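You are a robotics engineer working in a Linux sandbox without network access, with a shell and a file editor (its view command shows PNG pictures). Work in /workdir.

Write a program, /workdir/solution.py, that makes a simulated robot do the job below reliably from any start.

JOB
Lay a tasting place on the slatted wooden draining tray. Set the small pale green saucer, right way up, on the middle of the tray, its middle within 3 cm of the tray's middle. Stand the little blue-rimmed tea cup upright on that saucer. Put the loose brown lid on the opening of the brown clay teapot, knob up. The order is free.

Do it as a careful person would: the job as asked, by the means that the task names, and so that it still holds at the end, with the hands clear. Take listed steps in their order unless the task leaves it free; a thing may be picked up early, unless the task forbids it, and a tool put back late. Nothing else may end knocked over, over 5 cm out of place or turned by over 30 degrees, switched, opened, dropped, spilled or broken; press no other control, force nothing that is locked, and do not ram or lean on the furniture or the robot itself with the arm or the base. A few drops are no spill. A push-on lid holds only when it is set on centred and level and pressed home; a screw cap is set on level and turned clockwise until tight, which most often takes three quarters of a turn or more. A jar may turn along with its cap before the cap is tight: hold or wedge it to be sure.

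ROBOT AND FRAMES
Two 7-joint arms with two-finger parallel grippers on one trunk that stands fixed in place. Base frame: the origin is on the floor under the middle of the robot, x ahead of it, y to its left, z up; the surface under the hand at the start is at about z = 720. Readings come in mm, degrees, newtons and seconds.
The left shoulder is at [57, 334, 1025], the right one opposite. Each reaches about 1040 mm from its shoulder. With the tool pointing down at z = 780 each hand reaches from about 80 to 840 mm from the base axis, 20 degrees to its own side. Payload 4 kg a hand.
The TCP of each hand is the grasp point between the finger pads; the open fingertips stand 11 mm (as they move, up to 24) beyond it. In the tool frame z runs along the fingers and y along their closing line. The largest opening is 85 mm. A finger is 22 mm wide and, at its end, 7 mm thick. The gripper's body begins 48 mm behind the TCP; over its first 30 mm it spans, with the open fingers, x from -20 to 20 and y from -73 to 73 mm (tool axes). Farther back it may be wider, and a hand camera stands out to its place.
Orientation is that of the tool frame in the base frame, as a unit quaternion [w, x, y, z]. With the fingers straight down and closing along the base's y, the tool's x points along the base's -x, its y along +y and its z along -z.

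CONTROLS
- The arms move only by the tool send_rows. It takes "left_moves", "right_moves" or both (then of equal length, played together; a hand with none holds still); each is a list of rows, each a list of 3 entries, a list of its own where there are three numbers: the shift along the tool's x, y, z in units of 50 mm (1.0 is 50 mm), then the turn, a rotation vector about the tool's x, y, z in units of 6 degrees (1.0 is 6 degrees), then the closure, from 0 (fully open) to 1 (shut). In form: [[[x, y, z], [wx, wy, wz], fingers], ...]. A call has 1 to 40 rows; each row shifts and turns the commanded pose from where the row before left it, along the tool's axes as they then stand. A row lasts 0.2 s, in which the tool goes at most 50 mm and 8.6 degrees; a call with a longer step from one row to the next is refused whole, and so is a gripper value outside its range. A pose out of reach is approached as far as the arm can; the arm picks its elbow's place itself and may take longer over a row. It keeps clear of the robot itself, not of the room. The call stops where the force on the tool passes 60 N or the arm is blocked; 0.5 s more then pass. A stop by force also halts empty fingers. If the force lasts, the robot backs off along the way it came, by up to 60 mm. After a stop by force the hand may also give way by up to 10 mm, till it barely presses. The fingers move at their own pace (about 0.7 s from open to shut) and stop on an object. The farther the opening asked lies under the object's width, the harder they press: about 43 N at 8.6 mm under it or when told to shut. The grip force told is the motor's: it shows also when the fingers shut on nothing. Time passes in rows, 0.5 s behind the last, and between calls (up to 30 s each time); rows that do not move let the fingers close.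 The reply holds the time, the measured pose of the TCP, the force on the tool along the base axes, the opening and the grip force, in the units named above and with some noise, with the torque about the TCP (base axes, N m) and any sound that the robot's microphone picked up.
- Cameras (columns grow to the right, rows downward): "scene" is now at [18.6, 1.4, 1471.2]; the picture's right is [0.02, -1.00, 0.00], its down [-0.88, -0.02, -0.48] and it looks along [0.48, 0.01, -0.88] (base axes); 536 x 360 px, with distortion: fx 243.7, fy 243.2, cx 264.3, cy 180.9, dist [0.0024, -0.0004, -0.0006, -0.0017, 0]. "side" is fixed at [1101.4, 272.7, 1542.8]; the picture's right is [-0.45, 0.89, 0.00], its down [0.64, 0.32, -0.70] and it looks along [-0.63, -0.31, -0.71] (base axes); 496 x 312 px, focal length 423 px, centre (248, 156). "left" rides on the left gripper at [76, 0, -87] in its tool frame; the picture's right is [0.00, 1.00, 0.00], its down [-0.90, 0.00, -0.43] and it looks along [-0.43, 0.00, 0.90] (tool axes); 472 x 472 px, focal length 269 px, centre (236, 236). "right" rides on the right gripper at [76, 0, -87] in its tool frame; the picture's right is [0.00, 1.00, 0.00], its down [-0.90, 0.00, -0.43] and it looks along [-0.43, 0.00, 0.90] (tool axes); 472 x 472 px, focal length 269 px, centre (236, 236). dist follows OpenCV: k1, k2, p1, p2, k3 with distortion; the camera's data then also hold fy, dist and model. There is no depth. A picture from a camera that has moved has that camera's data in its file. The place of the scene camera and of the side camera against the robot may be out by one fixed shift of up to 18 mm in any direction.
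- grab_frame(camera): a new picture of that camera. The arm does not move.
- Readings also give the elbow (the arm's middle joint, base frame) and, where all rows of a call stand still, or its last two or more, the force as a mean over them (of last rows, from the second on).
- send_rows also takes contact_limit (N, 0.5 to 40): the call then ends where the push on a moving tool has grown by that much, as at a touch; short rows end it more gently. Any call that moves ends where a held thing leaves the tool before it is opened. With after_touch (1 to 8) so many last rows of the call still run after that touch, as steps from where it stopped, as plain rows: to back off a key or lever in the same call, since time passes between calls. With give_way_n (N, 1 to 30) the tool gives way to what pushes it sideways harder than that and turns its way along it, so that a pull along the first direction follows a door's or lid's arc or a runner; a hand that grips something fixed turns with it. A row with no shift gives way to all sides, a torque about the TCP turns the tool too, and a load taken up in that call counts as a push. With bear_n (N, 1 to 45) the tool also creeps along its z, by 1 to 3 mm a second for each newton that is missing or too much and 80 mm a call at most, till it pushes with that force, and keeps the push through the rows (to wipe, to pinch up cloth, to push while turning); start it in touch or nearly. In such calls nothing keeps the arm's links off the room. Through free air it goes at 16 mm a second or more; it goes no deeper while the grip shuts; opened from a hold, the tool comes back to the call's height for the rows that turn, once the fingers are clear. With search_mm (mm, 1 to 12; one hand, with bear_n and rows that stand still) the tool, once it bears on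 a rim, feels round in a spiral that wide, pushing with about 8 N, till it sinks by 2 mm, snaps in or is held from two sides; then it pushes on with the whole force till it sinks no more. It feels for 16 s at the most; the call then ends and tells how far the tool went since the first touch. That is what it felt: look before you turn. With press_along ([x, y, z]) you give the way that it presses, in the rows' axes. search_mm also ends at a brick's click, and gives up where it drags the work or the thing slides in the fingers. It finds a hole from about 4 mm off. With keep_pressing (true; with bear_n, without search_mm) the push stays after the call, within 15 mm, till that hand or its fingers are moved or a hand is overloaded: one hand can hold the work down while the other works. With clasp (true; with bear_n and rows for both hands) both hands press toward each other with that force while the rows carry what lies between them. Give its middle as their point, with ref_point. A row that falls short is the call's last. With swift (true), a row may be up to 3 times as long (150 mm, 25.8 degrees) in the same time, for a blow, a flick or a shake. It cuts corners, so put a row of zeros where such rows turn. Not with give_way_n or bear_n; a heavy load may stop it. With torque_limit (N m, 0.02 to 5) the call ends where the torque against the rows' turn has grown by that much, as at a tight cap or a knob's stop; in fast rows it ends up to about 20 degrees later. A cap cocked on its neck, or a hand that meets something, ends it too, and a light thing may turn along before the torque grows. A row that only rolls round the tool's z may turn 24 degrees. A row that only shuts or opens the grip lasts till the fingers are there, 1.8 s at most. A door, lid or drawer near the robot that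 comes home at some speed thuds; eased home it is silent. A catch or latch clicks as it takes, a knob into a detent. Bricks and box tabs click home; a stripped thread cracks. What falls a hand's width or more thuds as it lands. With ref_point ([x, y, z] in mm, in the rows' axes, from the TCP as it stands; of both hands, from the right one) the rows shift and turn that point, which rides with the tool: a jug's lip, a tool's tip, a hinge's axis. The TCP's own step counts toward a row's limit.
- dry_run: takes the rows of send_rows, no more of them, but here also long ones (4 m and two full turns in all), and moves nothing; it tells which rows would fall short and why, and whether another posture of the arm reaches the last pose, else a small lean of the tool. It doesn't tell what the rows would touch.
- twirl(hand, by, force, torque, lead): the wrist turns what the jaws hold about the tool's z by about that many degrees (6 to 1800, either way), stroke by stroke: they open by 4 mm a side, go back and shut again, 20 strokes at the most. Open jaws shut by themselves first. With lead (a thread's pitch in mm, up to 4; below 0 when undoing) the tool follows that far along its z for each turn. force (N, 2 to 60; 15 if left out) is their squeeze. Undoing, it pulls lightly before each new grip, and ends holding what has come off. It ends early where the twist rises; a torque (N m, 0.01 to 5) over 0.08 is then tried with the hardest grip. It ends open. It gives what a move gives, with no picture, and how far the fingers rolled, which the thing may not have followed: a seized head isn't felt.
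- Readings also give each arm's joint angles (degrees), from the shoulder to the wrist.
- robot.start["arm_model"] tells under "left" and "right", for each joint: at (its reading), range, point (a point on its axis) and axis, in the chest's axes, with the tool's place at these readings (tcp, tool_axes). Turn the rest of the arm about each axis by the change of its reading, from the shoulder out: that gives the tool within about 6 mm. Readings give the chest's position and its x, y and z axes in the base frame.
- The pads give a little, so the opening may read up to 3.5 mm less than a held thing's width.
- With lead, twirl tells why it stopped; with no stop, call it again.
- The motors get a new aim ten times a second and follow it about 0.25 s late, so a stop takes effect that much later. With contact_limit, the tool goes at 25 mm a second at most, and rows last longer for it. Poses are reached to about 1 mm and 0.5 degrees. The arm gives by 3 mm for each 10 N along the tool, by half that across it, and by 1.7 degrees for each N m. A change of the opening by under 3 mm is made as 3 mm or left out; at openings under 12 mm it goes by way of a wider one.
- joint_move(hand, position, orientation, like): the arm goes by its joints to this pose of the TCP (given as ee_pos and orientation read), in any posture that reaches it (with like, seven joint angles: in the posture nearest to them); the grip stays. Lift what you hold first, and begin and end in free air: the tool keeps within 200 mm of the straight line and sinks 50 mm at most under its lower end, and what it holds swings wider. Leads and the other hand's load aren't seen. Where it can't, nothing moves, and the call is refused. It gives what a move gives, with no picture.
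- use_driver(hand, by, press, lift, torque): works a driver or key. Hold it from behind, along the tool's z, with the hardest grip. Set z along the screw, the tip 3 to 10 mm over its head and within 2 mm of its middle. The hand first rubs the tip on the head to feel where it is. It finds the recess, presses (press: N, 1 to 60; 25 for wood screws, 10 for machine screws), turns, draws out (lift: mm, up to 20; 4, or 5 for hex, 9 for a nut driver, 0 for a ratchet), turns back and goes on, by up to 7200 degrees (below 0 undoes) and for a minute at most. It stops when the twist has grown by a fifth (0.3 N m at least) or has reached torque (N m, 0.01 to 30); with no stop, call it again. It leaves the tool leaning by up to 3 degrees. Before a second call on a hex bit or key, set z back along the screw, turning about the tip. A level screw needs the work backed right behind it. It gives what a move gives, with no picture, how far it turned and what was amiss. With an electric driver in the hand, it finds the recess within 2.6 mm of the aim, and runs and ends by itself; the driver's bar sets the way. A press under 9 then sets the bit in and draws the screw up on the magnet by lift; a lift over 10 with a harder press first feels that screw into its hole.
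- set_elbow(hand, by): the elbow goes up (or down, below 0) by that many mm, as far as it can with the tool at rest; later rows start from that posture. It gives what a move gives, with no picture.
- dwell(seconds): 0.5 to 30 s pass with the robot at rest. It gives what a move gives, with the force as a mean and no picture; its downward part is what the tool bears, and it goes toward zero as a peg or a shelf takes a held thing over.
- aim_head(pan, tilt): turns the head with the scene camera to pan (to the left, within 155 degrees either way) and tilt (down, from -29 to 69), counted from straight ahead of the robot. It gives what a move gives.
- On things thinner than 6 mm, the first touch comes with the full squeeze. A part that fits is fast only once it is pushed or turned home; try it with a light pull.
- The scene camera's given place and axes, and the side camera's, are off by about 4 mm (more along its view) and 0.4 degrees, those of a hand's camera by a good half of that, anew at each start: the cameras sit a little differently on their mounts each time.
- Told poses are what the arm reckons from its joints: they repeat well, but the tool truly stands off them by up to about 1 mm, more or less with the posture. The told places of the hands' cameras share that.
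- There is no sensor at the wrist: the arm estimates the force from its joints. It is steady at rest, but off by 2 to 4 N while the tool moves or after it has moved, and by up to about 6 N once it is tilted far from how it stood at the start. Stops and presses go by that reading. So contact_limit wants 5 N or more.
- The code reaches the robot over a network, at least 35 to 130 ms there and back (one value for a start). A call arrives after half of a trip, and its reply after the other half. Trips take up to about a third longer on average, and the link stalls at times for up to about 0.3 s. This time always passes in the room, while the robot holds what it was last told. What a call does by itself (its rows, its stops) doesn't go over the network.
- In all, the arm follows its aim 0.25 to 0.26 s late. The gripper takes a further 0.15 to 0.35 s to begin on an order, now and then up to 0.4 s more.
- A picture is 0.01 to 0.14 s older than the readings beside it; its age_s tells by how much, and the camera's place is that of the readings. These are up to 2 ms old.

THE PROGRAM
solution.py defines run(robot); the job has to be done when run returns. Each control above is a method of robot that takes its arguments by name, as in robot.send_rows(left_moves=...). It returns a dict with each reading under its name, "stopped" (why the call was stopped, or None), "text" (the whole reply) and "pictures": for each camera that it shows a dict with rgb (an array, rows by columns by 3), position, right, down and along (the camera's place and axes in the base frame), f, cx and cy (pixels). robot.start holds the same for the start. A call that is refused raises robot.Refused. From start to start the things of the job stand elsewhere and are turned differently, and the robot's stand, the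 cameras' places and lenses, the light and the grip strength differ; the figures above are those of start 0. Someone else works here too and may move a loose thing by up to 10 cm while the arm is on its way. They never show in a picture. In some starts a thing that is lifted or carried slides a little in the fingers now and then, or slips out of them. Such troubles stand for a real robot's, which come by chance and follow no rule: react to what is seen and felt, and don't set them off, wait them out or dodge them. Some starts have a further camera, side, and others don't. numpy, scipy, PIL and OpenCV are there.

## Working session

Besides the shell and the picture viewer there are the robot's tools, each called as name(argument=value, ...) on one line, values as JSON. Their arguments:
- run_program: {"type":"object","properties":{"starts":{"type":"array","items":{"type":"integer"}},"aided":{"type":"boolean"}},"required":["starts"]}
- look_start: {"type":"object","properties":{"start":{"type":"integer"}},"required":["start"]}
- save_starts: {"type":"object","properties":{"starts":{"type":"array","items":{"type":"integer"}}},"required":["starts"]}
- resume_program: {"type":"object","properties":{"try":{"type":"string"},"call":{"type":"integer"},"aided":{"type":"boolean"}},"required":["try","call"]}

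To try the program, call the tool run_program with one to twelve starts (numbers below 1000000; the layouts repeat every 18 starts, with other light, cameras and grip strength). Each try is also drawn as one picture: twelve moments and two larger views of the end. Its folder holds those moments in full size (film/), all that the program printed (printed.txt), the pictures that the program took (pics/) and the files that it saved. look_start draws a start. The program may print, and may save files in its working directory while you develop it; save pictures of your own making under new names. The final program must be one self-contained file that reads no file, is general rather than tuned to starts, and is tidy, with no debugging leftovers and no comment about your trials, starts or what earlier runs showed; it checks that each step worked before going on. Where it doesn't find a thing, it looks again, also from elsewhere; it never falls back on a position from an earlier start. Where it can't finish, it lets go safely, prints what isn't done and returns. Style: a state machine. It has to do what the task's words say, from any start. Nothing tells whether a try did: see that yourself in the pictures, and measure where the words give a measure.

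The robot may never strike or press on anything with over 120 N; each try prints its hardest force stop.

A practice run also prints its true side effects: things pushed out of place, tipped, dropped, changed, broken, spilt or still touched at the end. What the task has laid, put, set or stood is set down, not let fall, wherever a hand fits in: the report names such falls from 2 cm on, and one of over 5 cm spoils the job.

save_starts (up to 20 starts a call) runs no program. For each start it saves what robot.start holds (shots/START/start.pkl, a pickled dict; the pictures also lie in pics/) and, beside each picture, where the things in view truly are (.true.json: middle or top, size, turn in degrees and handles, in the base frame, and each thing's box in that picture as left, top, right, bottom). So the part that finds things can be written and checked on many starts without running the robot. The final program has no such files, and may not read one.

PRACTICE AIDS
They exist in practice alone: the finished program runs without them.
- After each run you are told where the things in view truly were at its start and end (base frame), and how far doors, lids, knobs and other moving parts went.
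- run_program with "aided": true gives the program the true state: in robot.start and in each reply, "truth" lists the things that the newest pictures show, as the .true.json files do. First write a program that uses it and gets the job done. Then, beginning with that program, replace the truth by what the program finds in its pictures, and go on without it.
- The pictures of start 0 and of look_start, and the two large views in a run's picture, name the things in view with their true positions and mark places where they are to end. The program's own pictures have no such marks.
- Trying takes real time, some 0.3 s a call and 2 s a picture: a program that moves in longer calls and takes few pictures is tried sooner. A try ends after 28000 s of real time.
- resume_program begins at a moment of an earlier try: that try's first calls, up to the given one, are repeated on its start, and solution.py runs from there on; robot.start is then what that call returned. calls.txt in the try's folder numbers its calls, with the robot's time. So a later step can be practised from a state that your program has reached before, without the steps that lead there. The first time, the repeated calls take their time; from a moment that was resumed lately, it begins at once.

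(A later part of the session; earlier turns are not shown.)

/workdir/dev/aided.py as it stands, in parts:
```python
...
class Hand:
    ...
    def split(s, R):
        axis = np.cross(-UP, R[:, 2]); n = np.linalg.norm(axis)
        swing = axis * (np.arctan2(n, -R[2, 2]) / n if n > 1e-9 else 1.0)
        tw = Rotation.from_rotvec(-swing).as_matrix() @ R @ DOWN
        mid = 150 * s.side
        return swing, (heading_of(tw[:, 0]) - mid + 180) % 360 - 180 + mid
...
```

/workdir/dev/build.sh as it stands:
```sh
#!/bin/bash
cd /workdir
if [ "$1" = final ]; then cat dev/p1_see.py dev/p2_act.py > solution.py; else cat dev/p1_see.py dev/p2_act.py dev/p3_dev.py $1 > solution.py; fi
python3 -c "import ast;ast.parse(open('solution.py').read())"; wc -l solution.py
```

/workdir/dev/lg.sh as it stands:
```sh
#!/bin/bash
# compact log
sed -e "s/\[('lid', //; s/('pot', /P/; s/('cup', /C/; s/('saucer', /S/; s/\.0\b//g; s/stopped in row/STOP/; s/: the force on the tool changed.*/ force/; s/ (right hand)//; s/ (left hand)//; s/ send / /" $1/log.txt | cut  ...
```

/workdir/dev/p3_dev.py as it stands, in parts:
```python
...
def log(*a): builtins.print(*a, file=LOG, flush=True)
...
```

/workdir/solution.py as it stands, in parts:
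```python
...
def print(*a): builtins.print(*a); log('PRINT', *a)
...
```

run_program(starts=[300,301,302,303,304,305,306,307,308,309,310,311], aided=true)

```text
start 300: the program ran to its end; ended at 192 s after 98 calls; force stops 0; side effects: none; picture: runs/024_start300/film.png
truly, at the start (base frame, mm): saucer middle [434.0, -320.0, 726.0], turned 34.0 degrees; slatted tea tray top top [700.0, -84.0, 755.0], turned -90.0 degrees; tea cup middle [375.0, 17.0, 741.0], turned -92.0 degrees; teapot lid middle [388.0, 176.0, 740.0], turned -55.0 degrees; clay teapot middle [644.0, 293.0, 760.0], turned 95.0 degrees; leaf dish middle [780.0, 286.0, 738.0], turned -90.0 degrees; slatted tea tray middle [700.0, -84.0, 737.0], turned -90.0 degrees
truly, at the end (base frame, mm): saucer middle [698.0, -79.0, 761.0], turned 90.0 degrees; slatted tea tray top top [700.0, -84.0, 755.0], turned -90.0 degrees; tea cup middle [699.0, -78.0, 788.0], turned -89.0 degrees; teapot lid middle [644.0, 295.0, 809.0], turned -34.0 degrees; clay teapot middle [644.0, 293.0, 760.0], turned 95.0 degrees; tea cloth middle [562.0, -671.0, 723.0], its own corners [[414.0, -550.0, 723.0], [438.0, -809.0, 724.0], [700.0, -788.0, 724.0], [676.0, -530.0, 726.0]], 100% lying open
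PICK_SAUCER: the saucer is not where it was

start 301: the program ran to its end; ended at 157 s after 83 calls; force stops 0; side effects: none; picture: runs/024_start301/film.png
truly, at the start (base frame, mm): saucer middle [465.0, -206.0, 726.0], turned -10.0 degrees; slatted tea tray top top [700.0, -8.0, 755.0], turned -90.0 degrees; tea cup middle [391.0, -7.0, 741.0], turned -137.0 degrees; teapot lid middle [498.0, 154.0, 740.0], turned -72.0 degrees; clay teapot middle [557.0, 331.0, 760.0], turned -172.0 degrees; leaf dish middle [780.0, 362.0, 738.0], turned -90.0 degrees; slatted tea tray middle [700.0, -8.0, 737.0], turned -90.0 degrees; tea cloth middle [562.0, -571.0, 723.0], its own corners [[414.0, -450.0, 723.0], [438.0, -709.0, 724.0], [700.0, -688.0, 724.0], [676.0, -430.0, 726.0]], 100% lying open
truly, at the end (base frame, mm): saucer middle [698.0, -14.0, 761.0], turned -58.0 degrees; slatted tea tray top top [700.0, -8.0, 755.0], turned -90.0 degrees; tea cup middle [699.0, -13.0, 788.0], turned -94.0 degrees; teapot lid middle [555.0, 330.0, 809.0], turned -50.0 degrees; clay teapot middle [557.0, 331.0, 760.0], turned -172.0 degrees; tea cloth middle [562.0, -571.0, 723.0], its own corners [[414.0, -450.0, 723.0], [438.0, -709.0, 724.0], [700.0, -688.0, 724.0], [676.0, -430.0, 726.0]], 100% lying open

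start 302: the program ran to its end; ended at 179 s after 87 calls; force stops 0; side effects: none; picture: runs/024_start302/film.png
truly, at the start (base frame, mm): saucer middle [406.0, -314.0, 726.0], turned 122.0 degrees; slatted tea tray top top [700.0, -125.0, 755.0], turned -90.0 degrees; tea cup middle [389.0, -167.0, 741.0], turned 78.0 degrees; teapot lid middle [476.0, 94.0, 740.0], turned -179.0 degrees; clay teapot middle [581.0, 333.0, 760.0], turned -159.0 degrees; slatted tea tray middle [700.0, -125.0, 737.0], turned -90.0 degrees; leaf dish middle [780.0, 245.0, 738.0], turned -90.0 degrees
truly, at the end (base frame, mm): saucer middle [695.0, -132.0, 761.0], turned 108.0 degrees; slatted tea tray top top [700.0, -125.0, 755.0], turned -90.0 degrees; tea cup middle [694.0, -133.0, 788.0], turned 98.0 degrees; teapot lid middle [577.0, 333.0, 809.0], turned -146.0 degrees; clay teapot middle [581.0, 333.0, 760.0], turned -159.0 degrees; tea cloth middle [562.0, -621.0, 723.0], its own corners [[414.0, -500.0, 723.0], [438.0, -759.0, 724.0], [700.0, -738.0, 724.0], [676.0, -480.0, 726.0]], 100% lying open

start 303: the program ran to its end; ended at 187 s after 99 calls; force stops 0; side effects: none; picture: runs/024_start303/film.png
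truly, at the start (base frame, mm): saucer middle [435.0, -173.0, 726.0], turned 2.0 degrees; slatted tea tray top top [640.0, -100.0, 755.0], turned -90.0 degrees; tea cup middle [379.0, -15.0, 741.0], turned -4.0 degrees; teapot lid middle [408.0, 81.0, 740.0], turned -107.0 degrees; clay teapot middle [540.0, 246.0, 760.0], turned 88.0 degrees; slatted tea tray middle [640.0, -100.0, 737.0], turned -90.0 degrees; leaf dish middle [720.0, 270.0, 738.0], turned -90.0 degrees; wrapped tea cake middle [860.0, 380.0, 730.0], turned -70.0 degrees; slop bowl middle [840.0, -500.0, 760.0], turned -90.0 degrees; tea cloth middle [562.0, -621.0, 723.0], its own corners [[414.0, -500.0, 723.0], [438.0, -759.0, 724.0], [700.0, -738.0, 724.0], [676.0, -480.0, 726.0]], 100% lying open
truly, at the end (base frame, mm): saucer middle [639.0, -108.0, 761.0], turned 1.0 degrees; slatted tea tray top top [640.0, -100.0, 755.0], turned -90.0 degrees; tea cup middle [640.0, -108.0, 788.0], turned 33.0 degrees; teapot lid middle [541.0, 249.0, 809.0], turned -92.0 degrees; clay teapot middle [540.0, 246.0, 760.0], turned 88.0 degrees; tea cloth middle [562.0, -621.0, 723.0], its own corners [[414.0, -500.0, 723.0], [438.0, -759.0, 724.0], [700.0, -738.0, 724.0], [676.0, -480.0, 726.0]], 100% lying open
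PICK_LID: the lid is not where it was

start 304: the program ran to its end; ended at 217 s after 115 calls; force stops 0; side effects: none; picture: runs/024_start304/film.png
truly, at the start (base frame, mm): saucer middle [480.0, -278.0, 726.0], turned -138.0 degrees; slatted tea tray top top [710.0, -100.0, 755.0], turned -90.0 degrees; tea cup middle [491.0, 62.0, 741.0], turned 41.0 degrees; teapot lid middle [655.0, 183.0, 740.0], turned 114.0 degrees; clay teapot middle [723.0, 436.0, 760.0], turned -179.0 degrees; slatted tea tray middle [710.0, -100.0, 737.0], turned -90.0 degrees; leaf dish middle [790.0, 270.0, 738.0], turned -90.0 degrees
truly, at the end (base frame, mm): saucer middle [708.0, -107.0, 761.0], turned -172.0 degrees; slatted tea tray top top [710.0, -100.0, 755.0], turned -90.0 degrees; tea cup middle [709.0, -109.0, 788.0], turned 15.0 degrees; teapot lid middle [720.0, 436.0, 809.0], turned 168.0 degrees; clay teapot middle [723.0, 436.0, 760.0], turned -179.0 degrees; tea cloth middle [612.0, -621.0, 723.0], its own corners [[464.0, -500.0, 723.0], [488.0, -759.0, 724.0], [750.0, -739.0, 724.0], [726.0, -480.0, 726.0]], 100% lying open
PICK_SAUCER: the saucer is not in the fingers

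start 305: the program ran to its end; ended at 184 s after 87 calls; force stops 0; side effects: none; picture: runs/024_start305/film.png
truly, at the start (base frame, mm): saucer middle [347.0, -373.0, 726.0], turned -61.0 degrees; slatted tea tray top top [587.0, -150.0, 755.0], turned -90.0 degrees; tea cup middle [376.0, -185.0, 741.0], turned 9.0 degrees; teapot lid middle [363.0, -11.0, 740.0], turned -152.0 degrees; clay teapot middle [383.0, 280.0, 760.0], turned -118.0 degrees; slatted tea tray middle [587.0, -150.0, 737.0], turned -90.0 degrees; slop bowl middle [790.0, -550.0, 760.0], turned -90.0 degrees; tea cloth middle [512.0, -671.0, 723.0], its own corners [[364.0, -550.0, 723.0], [388.0, -809.0, 724.0], [650.0, -789.0, 724.0], [626.0, -530.0, 726.0]], 100% lying open; leaf dish middle [667.0, 220.0, 738.0], turned -90.0 degrees
truly, at the end (base frame, mm): saucer middle [597.0, -149.0, 761.0], turned -55.0 degrees; slatted tea tray top top [587.0, -150.0, 755.0], turned -90.0 degrees; tea cup middle [597.0, -149.0, 788.0], turned 11.0 degrees; teapot lid middle [382.0, 277.0, 809.0], turned -114.0 degrees; clay teapot middle [383.0, 280.0, 760.0], turned -118.0 degrees; tea cloth middle [512.0, -671.0, 723.0], its own corners [[364.0, -550.0, 723.0], [388.0, -809.0, 724.0], [650.0, -789.0, 724.0], [626.0, -530.0, 726.0]], 100% lying open

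start 306: the program ran to its end; ended at 162 s after 84 calls; force stops 0; side effects: none; picture: runs/024_start306/film.png
truly, at the start (base frame, mm): saucer middle [523.0, -409.0, 726.0], turned 74.0 degrees; slatted tea tray top top [772.0, -100.0, 755.0], turned -90.0 degrees; tea cup middle [529.0, 114.0, 741.0], turned 126.0 degrees; teapot lid middle [416.0, 117.0, 740.0], turned -5.0 degrees; clay teapot middle [547.0, 313.0, 760.0], turned 115.0 degrees; slatted tea tray middle [772.0, -100.0, 737.0], turned -90.0 degrees
truly, at the end (base frame, mm): saucer middle [765.0, -108.0, 761.0], turned 74.0 degrees; slatted tea tray top top [772.0, -100.0, 755.0], turned -90.0 degrees; tea cup middle [766.0, -108.0, 788.0], turned 100.0 degrees; teapot lid middle [546.0, 317.0, 809.0], turned 24.0 degrees; clay teapot middle [547.0, 313.0, 760.0], turned 115.0 degrees; tea cloth middle [562.0, -621.0, 723.0], its own corners [[414.0, -500.0, 723.0], [438.0, -759.0, 724.0], [700.0, -739.0, 724.0], [676.0, -480.0, 726.0]], 100% lying open

start 307: the program ran to its end; ended at 226 s after 111 calls; force stops 0; side effects: none; picture: runs/024_start307/film.png
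truly, at the start (base frame, mm): saucer middle [414.0, -250.0, 726.0], turned -51.0 degrees; slatted tea tray top top [639.0, -50.0, 755.0], turned -90.0 degrees; tea cup middle [419.0, -85.0, 741.0], turned 68.0 degrees; teapot lid middle [417.0, 54.0, 740.0], turned 4.0 degrees; clay teapot middle [427.0, 332.0, 760.0], turned 90.0 degrees; slatted tea tray middle [639.0, -50.0, 737.0], turned -90.0 degrees; leaf dish middle [719.0, 320.0, 738.0], turned -90.0 degrees
truly, at the end (base frame, mm): saucer middle [636.0, -57.0, 761.0], turned -80.0 degrees; slatted tea tray top top [639.0, -50.0, 755.0], turned -90.0 degrees; tea cup middle [638.0, -58.0, 788.0], turned 79.0 degrees; teapot lid middle [427.0, 336.0, 809.0], turned 41.0 degrees; clay teapot middle [427.0, 332.0, 760.0], turned 90.0 degrees; tea cloth middle [562.0, -571.0, 723.0], its own corners [[414.0, -450.0, 723.0], [438.0, -709.0, 724.0], [700.0, -689.0, 724.0], [676.0, -430.0, 726.0]], 100% lying open
PICK_LID: the lid is not where it was
SEAT_LID: stopped in row 6 (left hand): the held thing left the tool; the commanded pose is now the measured one

start 308: the program ran to its end; ended at 183 s after 98 calls; force stops 0; side effects: none; picture: runs/024_start308/film.png
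truly, at the start (base frame, mm): saucer middle [578.0, -127.0, 726.0], turned 7.0 degrees; slatted tea tray top top [826.0, -50.0, 755.0], turned -90.0 degrees; tea cup middle [496.0, 95.0, 741.0], turned -144.0 degrees; teapot lid middle [602.0, 102.0, 740.0], turned -10.0 degrees; clay teapot middle [485.0, 355.0, 760.0], turned 159.0 degrees; slatted tea tray middle [826.0, -50.0, 737.0], turned -90.0 degrees
truly, at the end (base frame, mm): saucer middle [820.0, -52.0, 761.0], turned -43.0 degrees; slatted tea tray top top [826.0, -50.0, 755.0], turned -90.0 degrees; tea cup middle [821.0, -51.0, 788.0], turned -168.0 degrees; teapot lid middle [481.0, 357.0, 809.0], turned 17.0 degrees; clay teapot middle [485.0, 355.0, 760.0], turned 159.0 degrees; tea cloth middle [612.0, -571.0, 723.0], its own corners [[464.0, -450.0, 723.0], [488.0, -709.0, 724.0], [750.0, -688.0, 724.0], [726.0, -430.0, 726.0]], 100% lying open
PICK_SAUCER: stopped in row 11 (right hand): the held thing left the tool; the commanded pose is now the measured one

start 309: the program ran to its end; ended at 186 s after 101 calls; force stops 0; side effects: none; picture: runs/024_start309/film.png
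truly, at the start (base frame, mm): saucer middle [449.0, -335.0, 726.0], turned 99.0 degrees; slatted tea tray top top [700.0, -231.0, 755.0], turned -90.0 degrees; tea cup middle [471.0, -452.0, 741.0], turned 96.0 degrees; teapot lid middle [471.0, -75.0, 740.0], turned 10.0 degrees; clay teapot middle [495.0, 321.0, 760.0], turned -94.0 degrees; slatted tea tray middle [700.0, -231.0, 737.0], turned -90.0 degrees; leaf dish middle [780.0, 139.0, 738.0], turned -90.0 degrees; tea cloth middle [562.0, -671.0, 723.0], its own corners [[414.0, -550.0, 723.0], [438.0, -809.0, 724.0], [700.0, -789.0, 724.0], [676.0, -530.0, 726.0]], 100% lying open
truly, at the end (base frame, mm): saucer middle [701.0, -230.0, 761.0], turned 150.0 degrees; slatted tea tray top top [700.0, -231.0, 755.0], turned -90.0 degrees; tea cup middle [702.0, -230.0, 788.0], turned 44.0 degrees; teapot lid middle [494.0, 316.0, 809.0], turned 68.0 degrees; clay teapot middle [495.0, 321.0, 760.0], turned -94.0 degrees; tea cloth middle [562.0, -671.0, 723.0], its own corners [[414.0, -550.0, 723.0], [438.0, -809.0, 724.0], [700.0, -789.0, 724.0], [676.0, -530.0, 726.0]], 100% lying open
PICK_LID: the lid is not where it was

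start 310: the program ran to its end; ended at 251 s after 124 calls; force stops 0; side effects: none; picture: runs/024_start310/film.png
truly, at the start (base frame, mm): saucer middle [638.0, -403.0, 726.0], turned 28.0 degrees; slatted tea tray top top [746.0, -100.0, 755.0], turned -90.0 degrees; tea cup middle [406.0, -122.0, 741.0], turned -158.0 degrees; teapot lid middle [429.0, 46.0, 740.0], turned 83.0 degrees; clay teapot middle [608.0, 341.0, 760.0], turned -139.0 degrees; slatted tea tray middle [746.0, -100.0, 737.0], turned -90.0 degrees; leaf dish middle [826.0, 270.0, 738.0], turned -90.0 degrees
truly, at the end (base frame, mm): saucer middle [748.0, -104.0, 761.0], turned 25.0 degrees; slatted tea tray top top [746.0, -100.0, 755.0], turned -90.0 degrees; tea cup middle [749.0, -104.0, 788.0], turned -169.0 degrees; teapot lid middle [606.0, 339.0, 809.0], turned 124.0 degrees; clay teapot middle [608.0, 341.0, 760.0], turned -139.0 degrees; tea cloth middle [562.0, -621.0, 723.0], its own corners [[414.0, -500.0, 723.0], [438.0, -759.0, 724.0], [700.0, -738.0, 724.0], [676.0, -480.0, 726.0]], 100% lying open
PICK_SAUCER: the saucer is not in the fingers
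LAY_SAUCER: stopped in row 5 (right hand): the held thing left the tool; the commanded pose is now the measured one

start 311: the program ran to its end; ended at 197 s after 98 calls; force stops 0; side effects: none; picture: runs/024_start311/film.png
truly, at the start (base frame, mm): saucer middle [412.0, -270.0, 726.0], turned 61.0 degrees; slatted tea tray top top [700.0, 6.0, 755.0], turned -90.0 degrees; tea cup middle [509.0, -49.0, 741.0], turned -172.0 degrees; teapot lid middle [490.0, 217.0, 740.0], turned -26.0 degrees; clay teapot middle [441.0, 396.0, 760.0], turned 152.0 degrees; leaf dish middle [780.0, 376.0, 738.0], turned -90.0 degrees; slatted tea tray middle [700.0, 6.0, 737.0], turned -90.0 degrees
truly, at the end (base frame, mm): saucer middle [691.0, 8.0, 761.0], turned 114.0 degrees; slatted tea tray top top [700.0, 6.0, 755.0], turned -90.0 degrees; tea cup middle [692.0, 8.0, 788.0], turned -145.0 degrees; teapot lid middle [437.0, 397.0, 809.0], turned -2.0 degrees; clay teapot middle [441.0, 396.0, 760.0], turned 152.0 degrees; tea cloth middle [562.0, -571.0, 723.0], its own corners [[414.0, -450.0, 723.0], [438.0, -709.0, 724.0], [700.0, -689.0, 724.0], [676.0, -430.0, 726.0]], 100% lying open
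PICK_SAUCER: the saucer is not where it was
```

```bash
cd /workdir && dev/build.sh final && (python3 -m pyflakes solution.py || true) 2>&1 | head; awk 'length>120{print FILENAME": "FNR": "length}' solution.py; python3 - <<'E'
import ast,re,collections
src=open('/workdir/solution.py').read(); t=ast.parse(src)
names=set()
for n in ast.walk(t):
    if isinstance(n,(ast.FunctionDef,ast.ClassDef)): names.add(n.name)
    if isinstance(n,ast.Name) and isinstance(n.ctx,ast.Store): names.add(n.id)
    if isinstance(n,ast.alias): names.add(n.asname or n.name)
    if isinstance(n,ast.Attribute) and isinstance(n.ctx,ast.Store): names.add(n.attr)
print([n for n in names if len(re.findall(r'\b'+n+r'\b',src))<2])
E
for s in 304 310; do dev/lg.sh runs/024_start$s 150 | grep -B14 "not in the fingers" | cut -c1-150; echo; done
```

```text
1150 solution.py
python3.13: No module named pyflakes
['lid_is_on', 'pick_lid', 'pick_cup', 'clear_cup', 'pick_saucer', 'seat_lid', 'lay_saucer', 'review', 'cup_is_on', 'saucer_is_on', 'right_cup', 'recover', 'stand_cup', 'finish', 'decide', 'survey']
  47 left t90 [420.2, 469.8, 1039.8] F [-0.1, -1.5, -1.5] w 85.3 n 1 
  LOAD saucer right roll -90 tilt 50 hd -67 5
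  49 right t94 [448, -201.4, 818.5] F [0.7, 0.8, 0.8] w 20.2 n 11 
  50 right t96 [450.2, -211.3, 766.7] F [0, -0.9, 0.3] w 20.2 n 3 
  51 right t99 [451.4, -210.1, 747.8] F [-1.3, -1.8, 2.9] w 19.4 n 16 STOP 14 force
  52 right t100 [450.7, -211.2, 748] F [-0.8, -0.6, 0.6] w 20.2 n 1 
  PIC 53 16_pick_saucer.pkl right ([720, 436, 809], 0)), P([723, 436, 760], 0)), C([491, 62, 741], 0)), S([480, -278, 726], 0))]
  54 right t102 [461.8, -238.3, 748.3] F [-0.5, 2.9, 4.8] w 20.2 n 10 
  55 right t104 [462.5, -239.1, 748.2] F [1.5, -2, 2.1] w 6.8 n 2 
  57 right t107 [494.8, -315.4, 836.3] F [-1.6, -1, 2.1] w 2.9 n 14 
  58 right t109 [494.4, -314.8, 835.3] F [-2.5, -0.2, -0.3] w 2.9 n 6 STOP 4 force
  59 right t110 [494.5, -314.8, 835.4] F [-2.2, 0.8, 0.5] w 14 n 2 
  60 right t112 [494.9, -315.3, 817.1] F [-2.1, 0.1, -0.2] w 14 n 5 
  61 right t113 [494.9, -315.3, 817.3] F [-2.1, 0.2, -0.2] w 0 n 2 
PRINT PICK_SAUCER: the saucer is not in the fingers

  SPOT saucer True [ 635.3 -402.9  720. ] ([638, -403, 726], 0) 
  LOAD saucer right roll -90 tilt 50 hd 38 34
  36 right t74 [570.6, -454.2, 818.8] F [2.7, 0.9, 1.3] w 20.5 n 23 
  37 right t75 [578.8, -448.4, 766.4] F [1.1, 0.1, 0.8] w 20.5 n 3 
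  38 right t78 [578, -447.7, 748.2] F [-0.5, 0.8, 0.8] w 20.5 n 15 STOP 13 force
  39 right t79 [578, -447.8, 748.3] F [0.1, 0.7, 0.6] w 20.5 n 1 
  PIC 40 11_pick_saucer.pkl right ([606, 339, 809], 0)), P([608, 341, 760], 0)), C([406, -122, 741], 0)), S([638, -403, 726], 0))]
  41 right t82 [602.2, -427.9, 748.2] F [1.4, 0.2, 0.9] w 20.5 n 11 
  42 right t84 [602.2, -428.3, 749] F [1.7, 0.5, 2.6] w 6.4 n 2 
  44 right t87 [667.2, -376.4, 837.5] F [-2.2, 1.3, 0.9] w 3.5 n 13 
  45 right t88 [667.2, -376.3, 837.5] F [-1.3, 1.5, -0.1] w 3.5 n 6 STOP 4 force
  46 right t89 [667.2, -376.4, 838] F [-1.3, 1.4, 0.9] w 14.1 n 2 
  47 right t90 [667.5, -376.9, 837.9] F [-1.9, 0.8, 2.6] w 14.1 n 5 STOP 4 force
  48 right t92 [667.4, -376.7, 839.9] F [-3.2, 0.3, 4.7] w 0 n 2 
PRINT PICK_SAUCER: the saucer is not in the fingers
```

```bash
cd /workdir && cat > dev/regrips.py <<'E'
import re,glob,sys
rows=[]
for f in sorted(sum([glob.glob(f'runs/{p}_start*/log.txt') for p in sys.argv[1:]],[])):
    L=open(f).read().split('\n')
    for i,l in enumerate(L):
        if l.startswith('  LOAD saucer') and 'tilt 50' in l:
            seq=[];end=''
            for m in L[i+1:]:
                if m.startswith('STATE') or m.startswith('PRINT'): end=m[:70]; break
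                g=re.match(r'\s+\d+ send \w+ t\d+ \[(.*?)\] F \[(.*?)\] w (\S+) n (\d+) ?(.*)',m)
                if g: seq.append((float(g[1].split(',')[2]),float(g[3]),g[5][:18].replace('stopped in row','S'),[float(x) for x in g[2].split(',')]))
            k=[j for j,s in enumerate(seq) if s[1]<12]
            if not k: continue
            k=k[0]
            print(f[5:18].ljust(13),l.split()[2][0],l.split()[4].rjust(3),l.split()[-2].rjust(4),'%.1f'%seq[k-1][0],seq[k-1][2][:4].ljust(4),'|',' '.join('%.1f/%.1f%s'%(s[0],s[1],'*' if s[2] else '') for s in seq[k:k+7]),'|',end[6:28] if 'STATE' in end else 'FAIL')
E
python3 dev/regrips.py 017 018 019 024
```

```text
017_start1/lo r -90   87 747.9      | 748.2/6.8 835.5/4.3 834.1/4.3* 834.1/14.0 816.4/14.0 816.2/10.8 782.8/9.5 | recover call 29
017_start1/lo r -90  102 747.9      | 748.2/6.8 835.1/4.3 834.5/4.3* 834.5/14.0 815.9/14.0 815.9/10.8 783.4/10.1 | recover call 55
017_start1/lo r -90  101 747.9      | 748.0/6.8 835.4/4.3 834.0/4.3* 834.0/14.0 816.5/14.0 816.2/10.8 782.5/10.8 | recover call 81
017_start1/lo r -90   99 748.0      | 748.9/6.8 836.1/4.3 834.1/4.3* 834.1/14.0 816.0/14.0 815.8/11.2 782.5/9.5 | recover call 107
017_start1/lo r -90   98 748.1      | 748.5/6.8 836.5/4.0 835.6/4.0* 835.6/14.0 817.2/14.0 817.2/10.4 784.5/10.4 | recover call 142
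017_start11/l l  90 -102 748.1      | 749.6/6.5 835.6/4.6 833.1/4.6* 832.9/14.1 814.2/14.1 814.2/10.6 782.4/8.7 | recover call 28
017_start11/l l  90 -101 748.2      | 749.3/6.5 835.3/4.6 834.4/4.6* 834.3/14.1 816.4/14.1 816.0/10.6 783.0/10.6 | recover call 52
017_start11/l l  90 -101 748.0      | 749.7/6.5 814.6/0.0* | FAIL
017_start11/l l  90  -88 748.5      | 749.6/6.5 835.8/4.6 833.3/4.6* 833.3/14.1 814.9/14.1 814.5/10.6 782.7/10.6 | recover call 90
017_start11/l l  90 -103 749.3      | 750.4/6.5 836.0/4.6 832.6/4.6 832.6/14.1 810.5/14.1 811.4/12.2 781.4/12.2 | recover call 114
017_start11/l l  90 -102 748.3      | 750.3/6.5 835.8/4.9 835.1/4.2* 835.1/14.1 815.0/14.1 814.7/11.0 783.7/11.0 | recover call 138
017_start16/l r -90   79 747.9      | 749.9/6.4 836.2/4.5 833.4/4.5* 833.4/14.1 815.1/14.1 814.8/10.9 782.7/10.9 | recover call 50
017_start16/l r -90   78 748.2      | 749.5/6.4 834.8/4.5 833.3/4.5* 833.2/14.1 815.3/14.1 815.1/10.9 782.3/10.9 | recover call 74
017_start16/l r -90  -43 749.0      | 750.1/6.4 836.1/4.5 834.0/4.5* 834.0/14.1 815.8/14.1 815.5/10.9 783.2/10.2 | recover call 98
017_start16/l r -90   77 748.0      | 749.0/6.4 835.8/4.5 833.7/4.5* 833.7/14.1 815.5/14.1 815.2/10.9 782.8/10.9 | recover call 122
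017_start16/l r -90   91 748.0      | 749.2/6.4 834.3/4.5 833.8/4.5* 833.8/14.1 815.8/14.1 815.4/10.9 783.2/10.9 | recover call 146
017_start20/l r -90  -23 748.6      | 749.4/6.4 837.1/4.5 834.3/4.5* 834.3/14.0 815.9/14.0 815.6/10.9 784.4/10.4 | recover call 29
017_start20/l r -90  -22 748.5      | 749.7/6.7 836.1/4.5 833.2/4.5* 833.2/14.0 814.7/14.0 814.7/10.9 781.7/10.9 | recover call 53
017_start20/l r -90  -22 748.4      | 749.3/6.7 836.7/4.5 833.5/4.5* 833.6/14.0 814.5/14.0 814.9/11.2 782.7/11.2 | recover call 77
017_start20/l r -90  -21 748.9      | 749.4/6.4 835.5/4.5 833.6/4.5* 833.6/14.0 815.3/14.0 815.1/10.9 783.2/10.9 | recover call 101
017_start20/l r -90   85 748.3      | 749.0/5.9 835.7/4.5 833.5/4.5* 833.5/14.0 815.3/14.0 814.9/10.9 783.0/10.9 | recover call 125
017_start20/l r -90  -36 749.3      | 749.8/6.4 836.2/4.5 833.9/4.5* 834.2/14.0 815.0/14.0 815.0/10.9 782.0/10.9 | recover call 149
017_start23/l r -90   85 748.5      | 748.9/6.4 836.3/4.4 834.3/4.4* 834.4/14.0 816.3/14.0 816.0/10.8 783.4/10.8 | recover call 29
017_start23/l r -90   84 748.1      | 748.1/6.8 835.5/4.4 834.8/4.4* 834.7/14.0 816.3/14.0 816.3/10.8 784.4/10.8 | recover call 55
017_start23/l r -90   83 748.6      | 749.5/6.4 837.3/4.4 834.8/4.4* 834.8/14.0 816.5/14.0 816.3/10.8 783.5/10.8 | recover call 84
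017_start23/l r -90   82 748.2      | 748.7/6.4 836.3/3.6 836.4/3.6* 837.8/14.0 817.7/14.0 817.6/10.0 785.1/10.0 | recover call 110
017_start23/l r -90  -69 749.0      | 749.2/5.6 837.6/4.0 836.0/4.0* 836.2/14.0 817.9/14.0 817.9/10.4 784.8/10.4 | recover call 136
017_start23/l r -90   82 748.3      | 749.0/6.8 816.1/0.0* | FAIL
017_start8/lo r -90  -69 748.9      | 749.6/6.5 836.3/4.4 834.7/4.4* 834.6/13.9 816.2/13.9 816.3/10.9 783.8/10.9 | recover call 29
017_start8/lo r -90   82 748.8      | 749.4/6.8 837.4/4.4 835.0/4.4* 835.0/13.9 816.7/13.9 816.8/10.9 783.8/10.9 | recover call 53
017_start8/lo r -90   80 748.2      | 748.5/6.8 836.5/4.4 833.6/4.4* 833.6/13.9 815.4/13.9 814.9/11.2 782.5/8.0 | recover call 77
017_start8/lo r -90   81 748.1      | 749.4/6.8 836.1/4.4 834.1/4.4* 834.1/13.9 815.8/13.9 815.7/10.9 783.8/10.9 | recover call 101
017_start8/lo r -90  -70 748.3      | 749.0/6.5 836.4/4.4 835.4/4.4* 835.4/13.9 817.4/13.9 817.4/10.4 783.9/10.4 | recover call 125
017_start8/lo r -90  -69 748.4      | 749.0/6.8 835.8/4.1 835.7/4.1* 835.7/13.9 816.8/13.9 817.8/10.4 784.0/10.4 | recover call 149
018_start200/ r -90  -23 748.3      | 749.1/6.8 834.9/4.4 834.8/4.4* 834.8/14.1 816.6/14.1 816.6/10.3 784.0/10.3 | lay_saucer call 49
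018_start201/ r -90  -75 748.0      | 748.4/6.8 834.2/4.4 834.2/4.4* 834.2/14.0 816.0/14.0 816.2/10.9 783.0/10.9 | lay_saucer call 62
018_start202/ r -90   53 748.1      | 749.2/6.5 836.3/4.4 832.9/4.4* 832.9/14.1 814.9/14.1 814.5/10.8 782.3/10.8 | lay_saucer call 49
018_start203/ r -90   85 747.9      | 748.1/6.7 835.4/4.4 834.0/4.4* 834.0/14.1 815.7/14.1 815.4/10.7 782.6/10.7 | lay_saucer call 49
018_start204/ r -90   77 747.8      | 749.3/6.5 834.8/4.5 834.0/4.5* 834.0/14.0 816.4/14.0 816.1/10.8 783.1/10.8 | lay_saucer call 61
018_start205/ r -90   76 747.5 S 8  | 746.6/6.5 835.3/4.0 835.4/4.0* 835.6/13.9 817.3/13.9 817.1/10.0 784.3/10.0 | lay_saucer call 64
018_start206/ r -90  -69 748.3      | 749.4/6.5 835.4/4.3 833.6/4.3* 833.7/13.9 815.2/13.9 815.0/10.8 782.8/10.8 | lay_saucer call 62
018_start207/ r  90  -45 749.5      | 749.4/6.4 837.0/4.4 836.1/4.4* 836.1/14.1 817.6/14.1 817.6/10.8 785.6/10.3 | lay_saucer call 66
018_start208/ r -90  -81 747.8      | 748.5/6.6 834.4/4.3 834.4/4.3* 834.4/14.0 816.4/14.0 816.4/10.5 783.2/10.5 | lay_saucer call 49
018_start209/ l -90 -117 748.4      | 749.1/6.7 835.5/4.5 833.9/4.5* 833.8/14.0 816.0/14.0 815.7/10.9 782.8/10.9 | lay_saucer call 48
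018_start210/ r -90  -73 748.6      | 748.9/6.5 837.9/0.0 | FAIL
018_start210/ r -90   72 747.9      | 748.3/6.5 834.7/4.4 833.5/4.4* 833.5/13.9 815.9/13.9 815.7/10.9 782.2/10.9 | lay_saucer call 65
018_start210/ r -90   61 782.8      | 782.3/6.8 865.3/0.0* | FAIL
018_start210/ r -90   44 782.8      | 783.9/5.6 870.7/4.1 870.5/4.1* 870.0/13.9 852.0/13.9 852.4/10.0 818.8/8.3 | lay_saucer call 115
018_start211/ r -90   93 748.0      | 748.7/6.5 836.7/3.2 836.5/3.2* 836.5/14.0 818.7/14.0 818.7/0.0 | FAIL
018_start211/ r -90   94 747.9      | 748.3/6.8 835.8/4.3 833.7/4.3* 833.7/14.0 815.5/14.0 815.4/10.8 782.7/10.8 | lay_saucer call 87
018_start211/ l  90    1 753.0      | 835.3/4.7 | FAIL
019_start212/ r -90   56 748.2      | 749.8/5.9 835.7/4.4 834.6/4.4* 834.7/14.1 816.5/14.1 816.4/10.4 783.2/10.4 | lay_saucer call 44
019_start212/ r -90   96 748.2      | 749.7/6.7 835.4/4.8 833.5/4.8* 833.5/14.1 815.3/14.1 815.0/10.7 782.7/10.7 | lay_saucer call 68
019_start213/ r -90   83 748.9      | 749.4/6.1 837.3/4.0 834.9/4.0* 834.9/14.0 816.7/14.0 816.4/10.8 784.3/10.8 | lay_saucer call 31
019_start213/ r -90   84 748.2      | 748.7/6.5 835.5/4.7 835.0/4.3* 835.0/14.0 816.7/14.0 816.7/10.8 784.4/10.8 | lay_saucer call 55
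019_start214/ r -90   55 748.0      | 748.5/6.8 836.0/4.4 834.2/4.4* 834.2/14.1 816.4/14.1 816.2/10.8 782.3/10.8 | lay_saucer call 52
019_start214/ r -90  -84 783.3      | 783.8/6.4 871.1/4.4 860.1/4.4 860.1/14.1 841.5/14.1 842.1/0.0 | FAIL
019_start215/ r -90   83 748.4      | 747.8/6.4 835.7/4.4 834.5/4.4* 834.5/14.0 816.4/14.0 816.2/10.8 783.5/10.8 | lay_saucer call 31
019_start215/ r -90   84 748.2      | 749.2/6.4 835.8/4.4 835.2/4.4* 835.2/14.0 816.7/14.0 816.7/10.8 784.1/10.8 | lay_saucer call 66
019_start216/ r -90   51 748.0      | 748.7/6.2 836.1/4.3 833.0/4.3* 833.0/14.0 814.6/14.0 814.3/10.9 782.0/10.9 | lay_saucer call 31
019_start216/ r -90  -70 748.0      | 749.0/6.6 836.6/3.5 836.3/3.5* 836.6/14.0 817.1/14.0 817.7/9.8 785.0/9.8 | lay_saucer call 51
019_start217/ r -90   88 749.1      | 749.4/6.3 836.0/4.3 834.8/4.3* 834.8/13.9 817.0/13.9 816.8/10.6 783.6/10.6 | lay_saucer call 31
019_start217/ r -90   90 748.3      | 748.7/6.9 835.7/4.3 833.8/4.3* 833.8/13.9 815.1/13.9 815.8/10.9 783.2/10.9 | lay_saucer call 57
019_start218/ r -90  -24 748.6      | 749.6/6.5 835.2/4.4 833.6/4.4* 833.7/14.1 814.8/14.1 814.6/11.2 783.9/10.8 | lay_saucer call 31
019_start218/ r -90   82 748.0      | 749.3/6.1 837.7/3.6 837.3/3.6* 837.1/14.1 818.9/14.1 819.0/10.1 785.9/7.6 | lay_saucer call 53
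019_start219/ r -90  -75 748.6      | 749.0/6.8 839.4/0.0 | FAIL
019_start219/ r -90  -75 747.9      | 748.4/6.8 835.7/4.4 833.8/4.4* 833.8/14.0 815.6/14.0 815.7/11.2 782.5/11.2 | lay_saucer call 45
019_start219/ r -90   96 783.2      | 781.5/7.2 869.4/4.4 868.5/4.4* 868.4/14.0 850.3/14.0 849.9/10.8 817.0/10.8 | lay_saucer call 67
019_start220/ r -90   38 749.0      | 749.9/6.3 836.4/4.5 833.2/4.5* 833.1/14.0 814.8/14.0 814.4/10.8 782.7/10.8 | lay_saucer call 31
019_start220/ r -90   42 748.2      | 751.5/7.7 836.6/5.2 834.7/5.2* 834.3/14.0 816.2/14.0 816.4/11.9 783.4/11.9 | lay_saucer call 69
019_start221/ r -90   85 748.2      | 748.7/6.8 835.7/4.3 833.8/4.3* 833.8/13.9 815.8/13.9 815.8/10.8 782.7/10.8 | lay_saucer call 31
019_start221/ r -90   83 783.3      | 783.9/6.8 870.9/4.3 869.9/4.3* 869.8/13.9 851.2/13.9 851.2/10.8 818.9/10.8 | lay_saucer call 53
024_start300/ r -90  -66 748.0      | 748.8/6.5 836.1/4.5 835.2/4.5* 835.2/14.0 817.1/14.0 816.9/10.8 784.0/10.5 | lay_saucer call 64
024_start301/ r -90   93 749.2      | 749.6/6.4 835.9/4.5 833.5/4.5* 833.5/14.1 815.2/14.1 814.9/10.9 783.0/10.9 | lay_saucer call 49
024_start302/ r -90   78 747.9      | 748.6/6.4 836.3/4.4 834.0/4.4* 834.0/14.0 816.0/14.0 815.6/10.8 782.5/10.8 | lay_saucer call 50
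024_start303/ r -90   83 749.5      | 750.0/5.5 837.1/4.1 834.9/4.1* 834.8/13.9 816.8/13.9 816.5/10.4 784.0/10.4 | lay_saucer call 65
024_start304/ r -90  -67 748.3      | 748.2/6.8 836.3/2.9 835.3/2.9* 835.4/14.0 817.1/14.0 817.3/0.0 | FAIL
024_start304/ r -90   80 748.2      | 747.9/6.8 835.5/4.3 834.5/4.3* 834.5/14.0 815.6/14.0 816.6/10.4 782.4/10.4 | lay_saucer call 80
024_start305/ r -90   83 748.1      | 748.6/6.4 835.8/4.4 834.5/4.4* 834.4/14.0 816.8/14.0 816.4/10.8 782.2/10.8 | lay_saucer call 52
024_start306/ r -90   51 748.5      | 749.0/6.8 835.8/4.4 833.6/4.4* 833.5/14.0 815.0/14.0 814.9/10.8 781.8/10.8 | lay_saucer call 49
024_start307/ r -90   88 749.6      | 749.8/6.0 836.8/4.4 835.1/4.4* 835.1/14.0 817.1/14.0 816.6/10.4 784.2/10.4 | lay_saucer call 77
024_start308/ r -90  -23 748.3      | 748.8/6.3 825.5/0.0* | FAIL
024_start308/ r -90   64 748.2      | 749.0/6.7 835.6/4.8 834.0/4.8* 833.9/14.1 815.7/14.1 815.5/10.7 783.7/10.7 | lay_saucer call 63
024_start309/ r -90  -75 748.5      | 749.7/6.4 835.5/4.4 834.0/4.4* 834.1/14.0 815.8/14.0 815.7/10.8 783.0/10.8 | lay_saucer call 66
024_start310/ r -90   38 748.2      | 749.0/6.4 837.5/3.5 837.5/3.5* 838.0/14.1 837.9/14.1* 839.9/0.0 | FAIL
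024_start310/ r -90   69 747.5      | 748.0/6.7 834.9/4.5 834.8/4.5* 834.8/14.1 816.9/14.1 816.7/10.2 782.6/10.2 | lay_saucer call 67
024_start310/ r -90   39 748.1      | 748.7/6.7 835.7/4.5 835.7/4.5* 835.6/14.1 817.3/14.1 816.9/10.9 784.6/10.2 | lay_saucer call 87
024_start311/ r  90  -49 748.8      | 749.6/6.5 836.7/4.4 834.2/4.4* 834.1/14.1 815.7/14.1 815.4/10.8 783.3/10.8 | lay_saucer call 64
```

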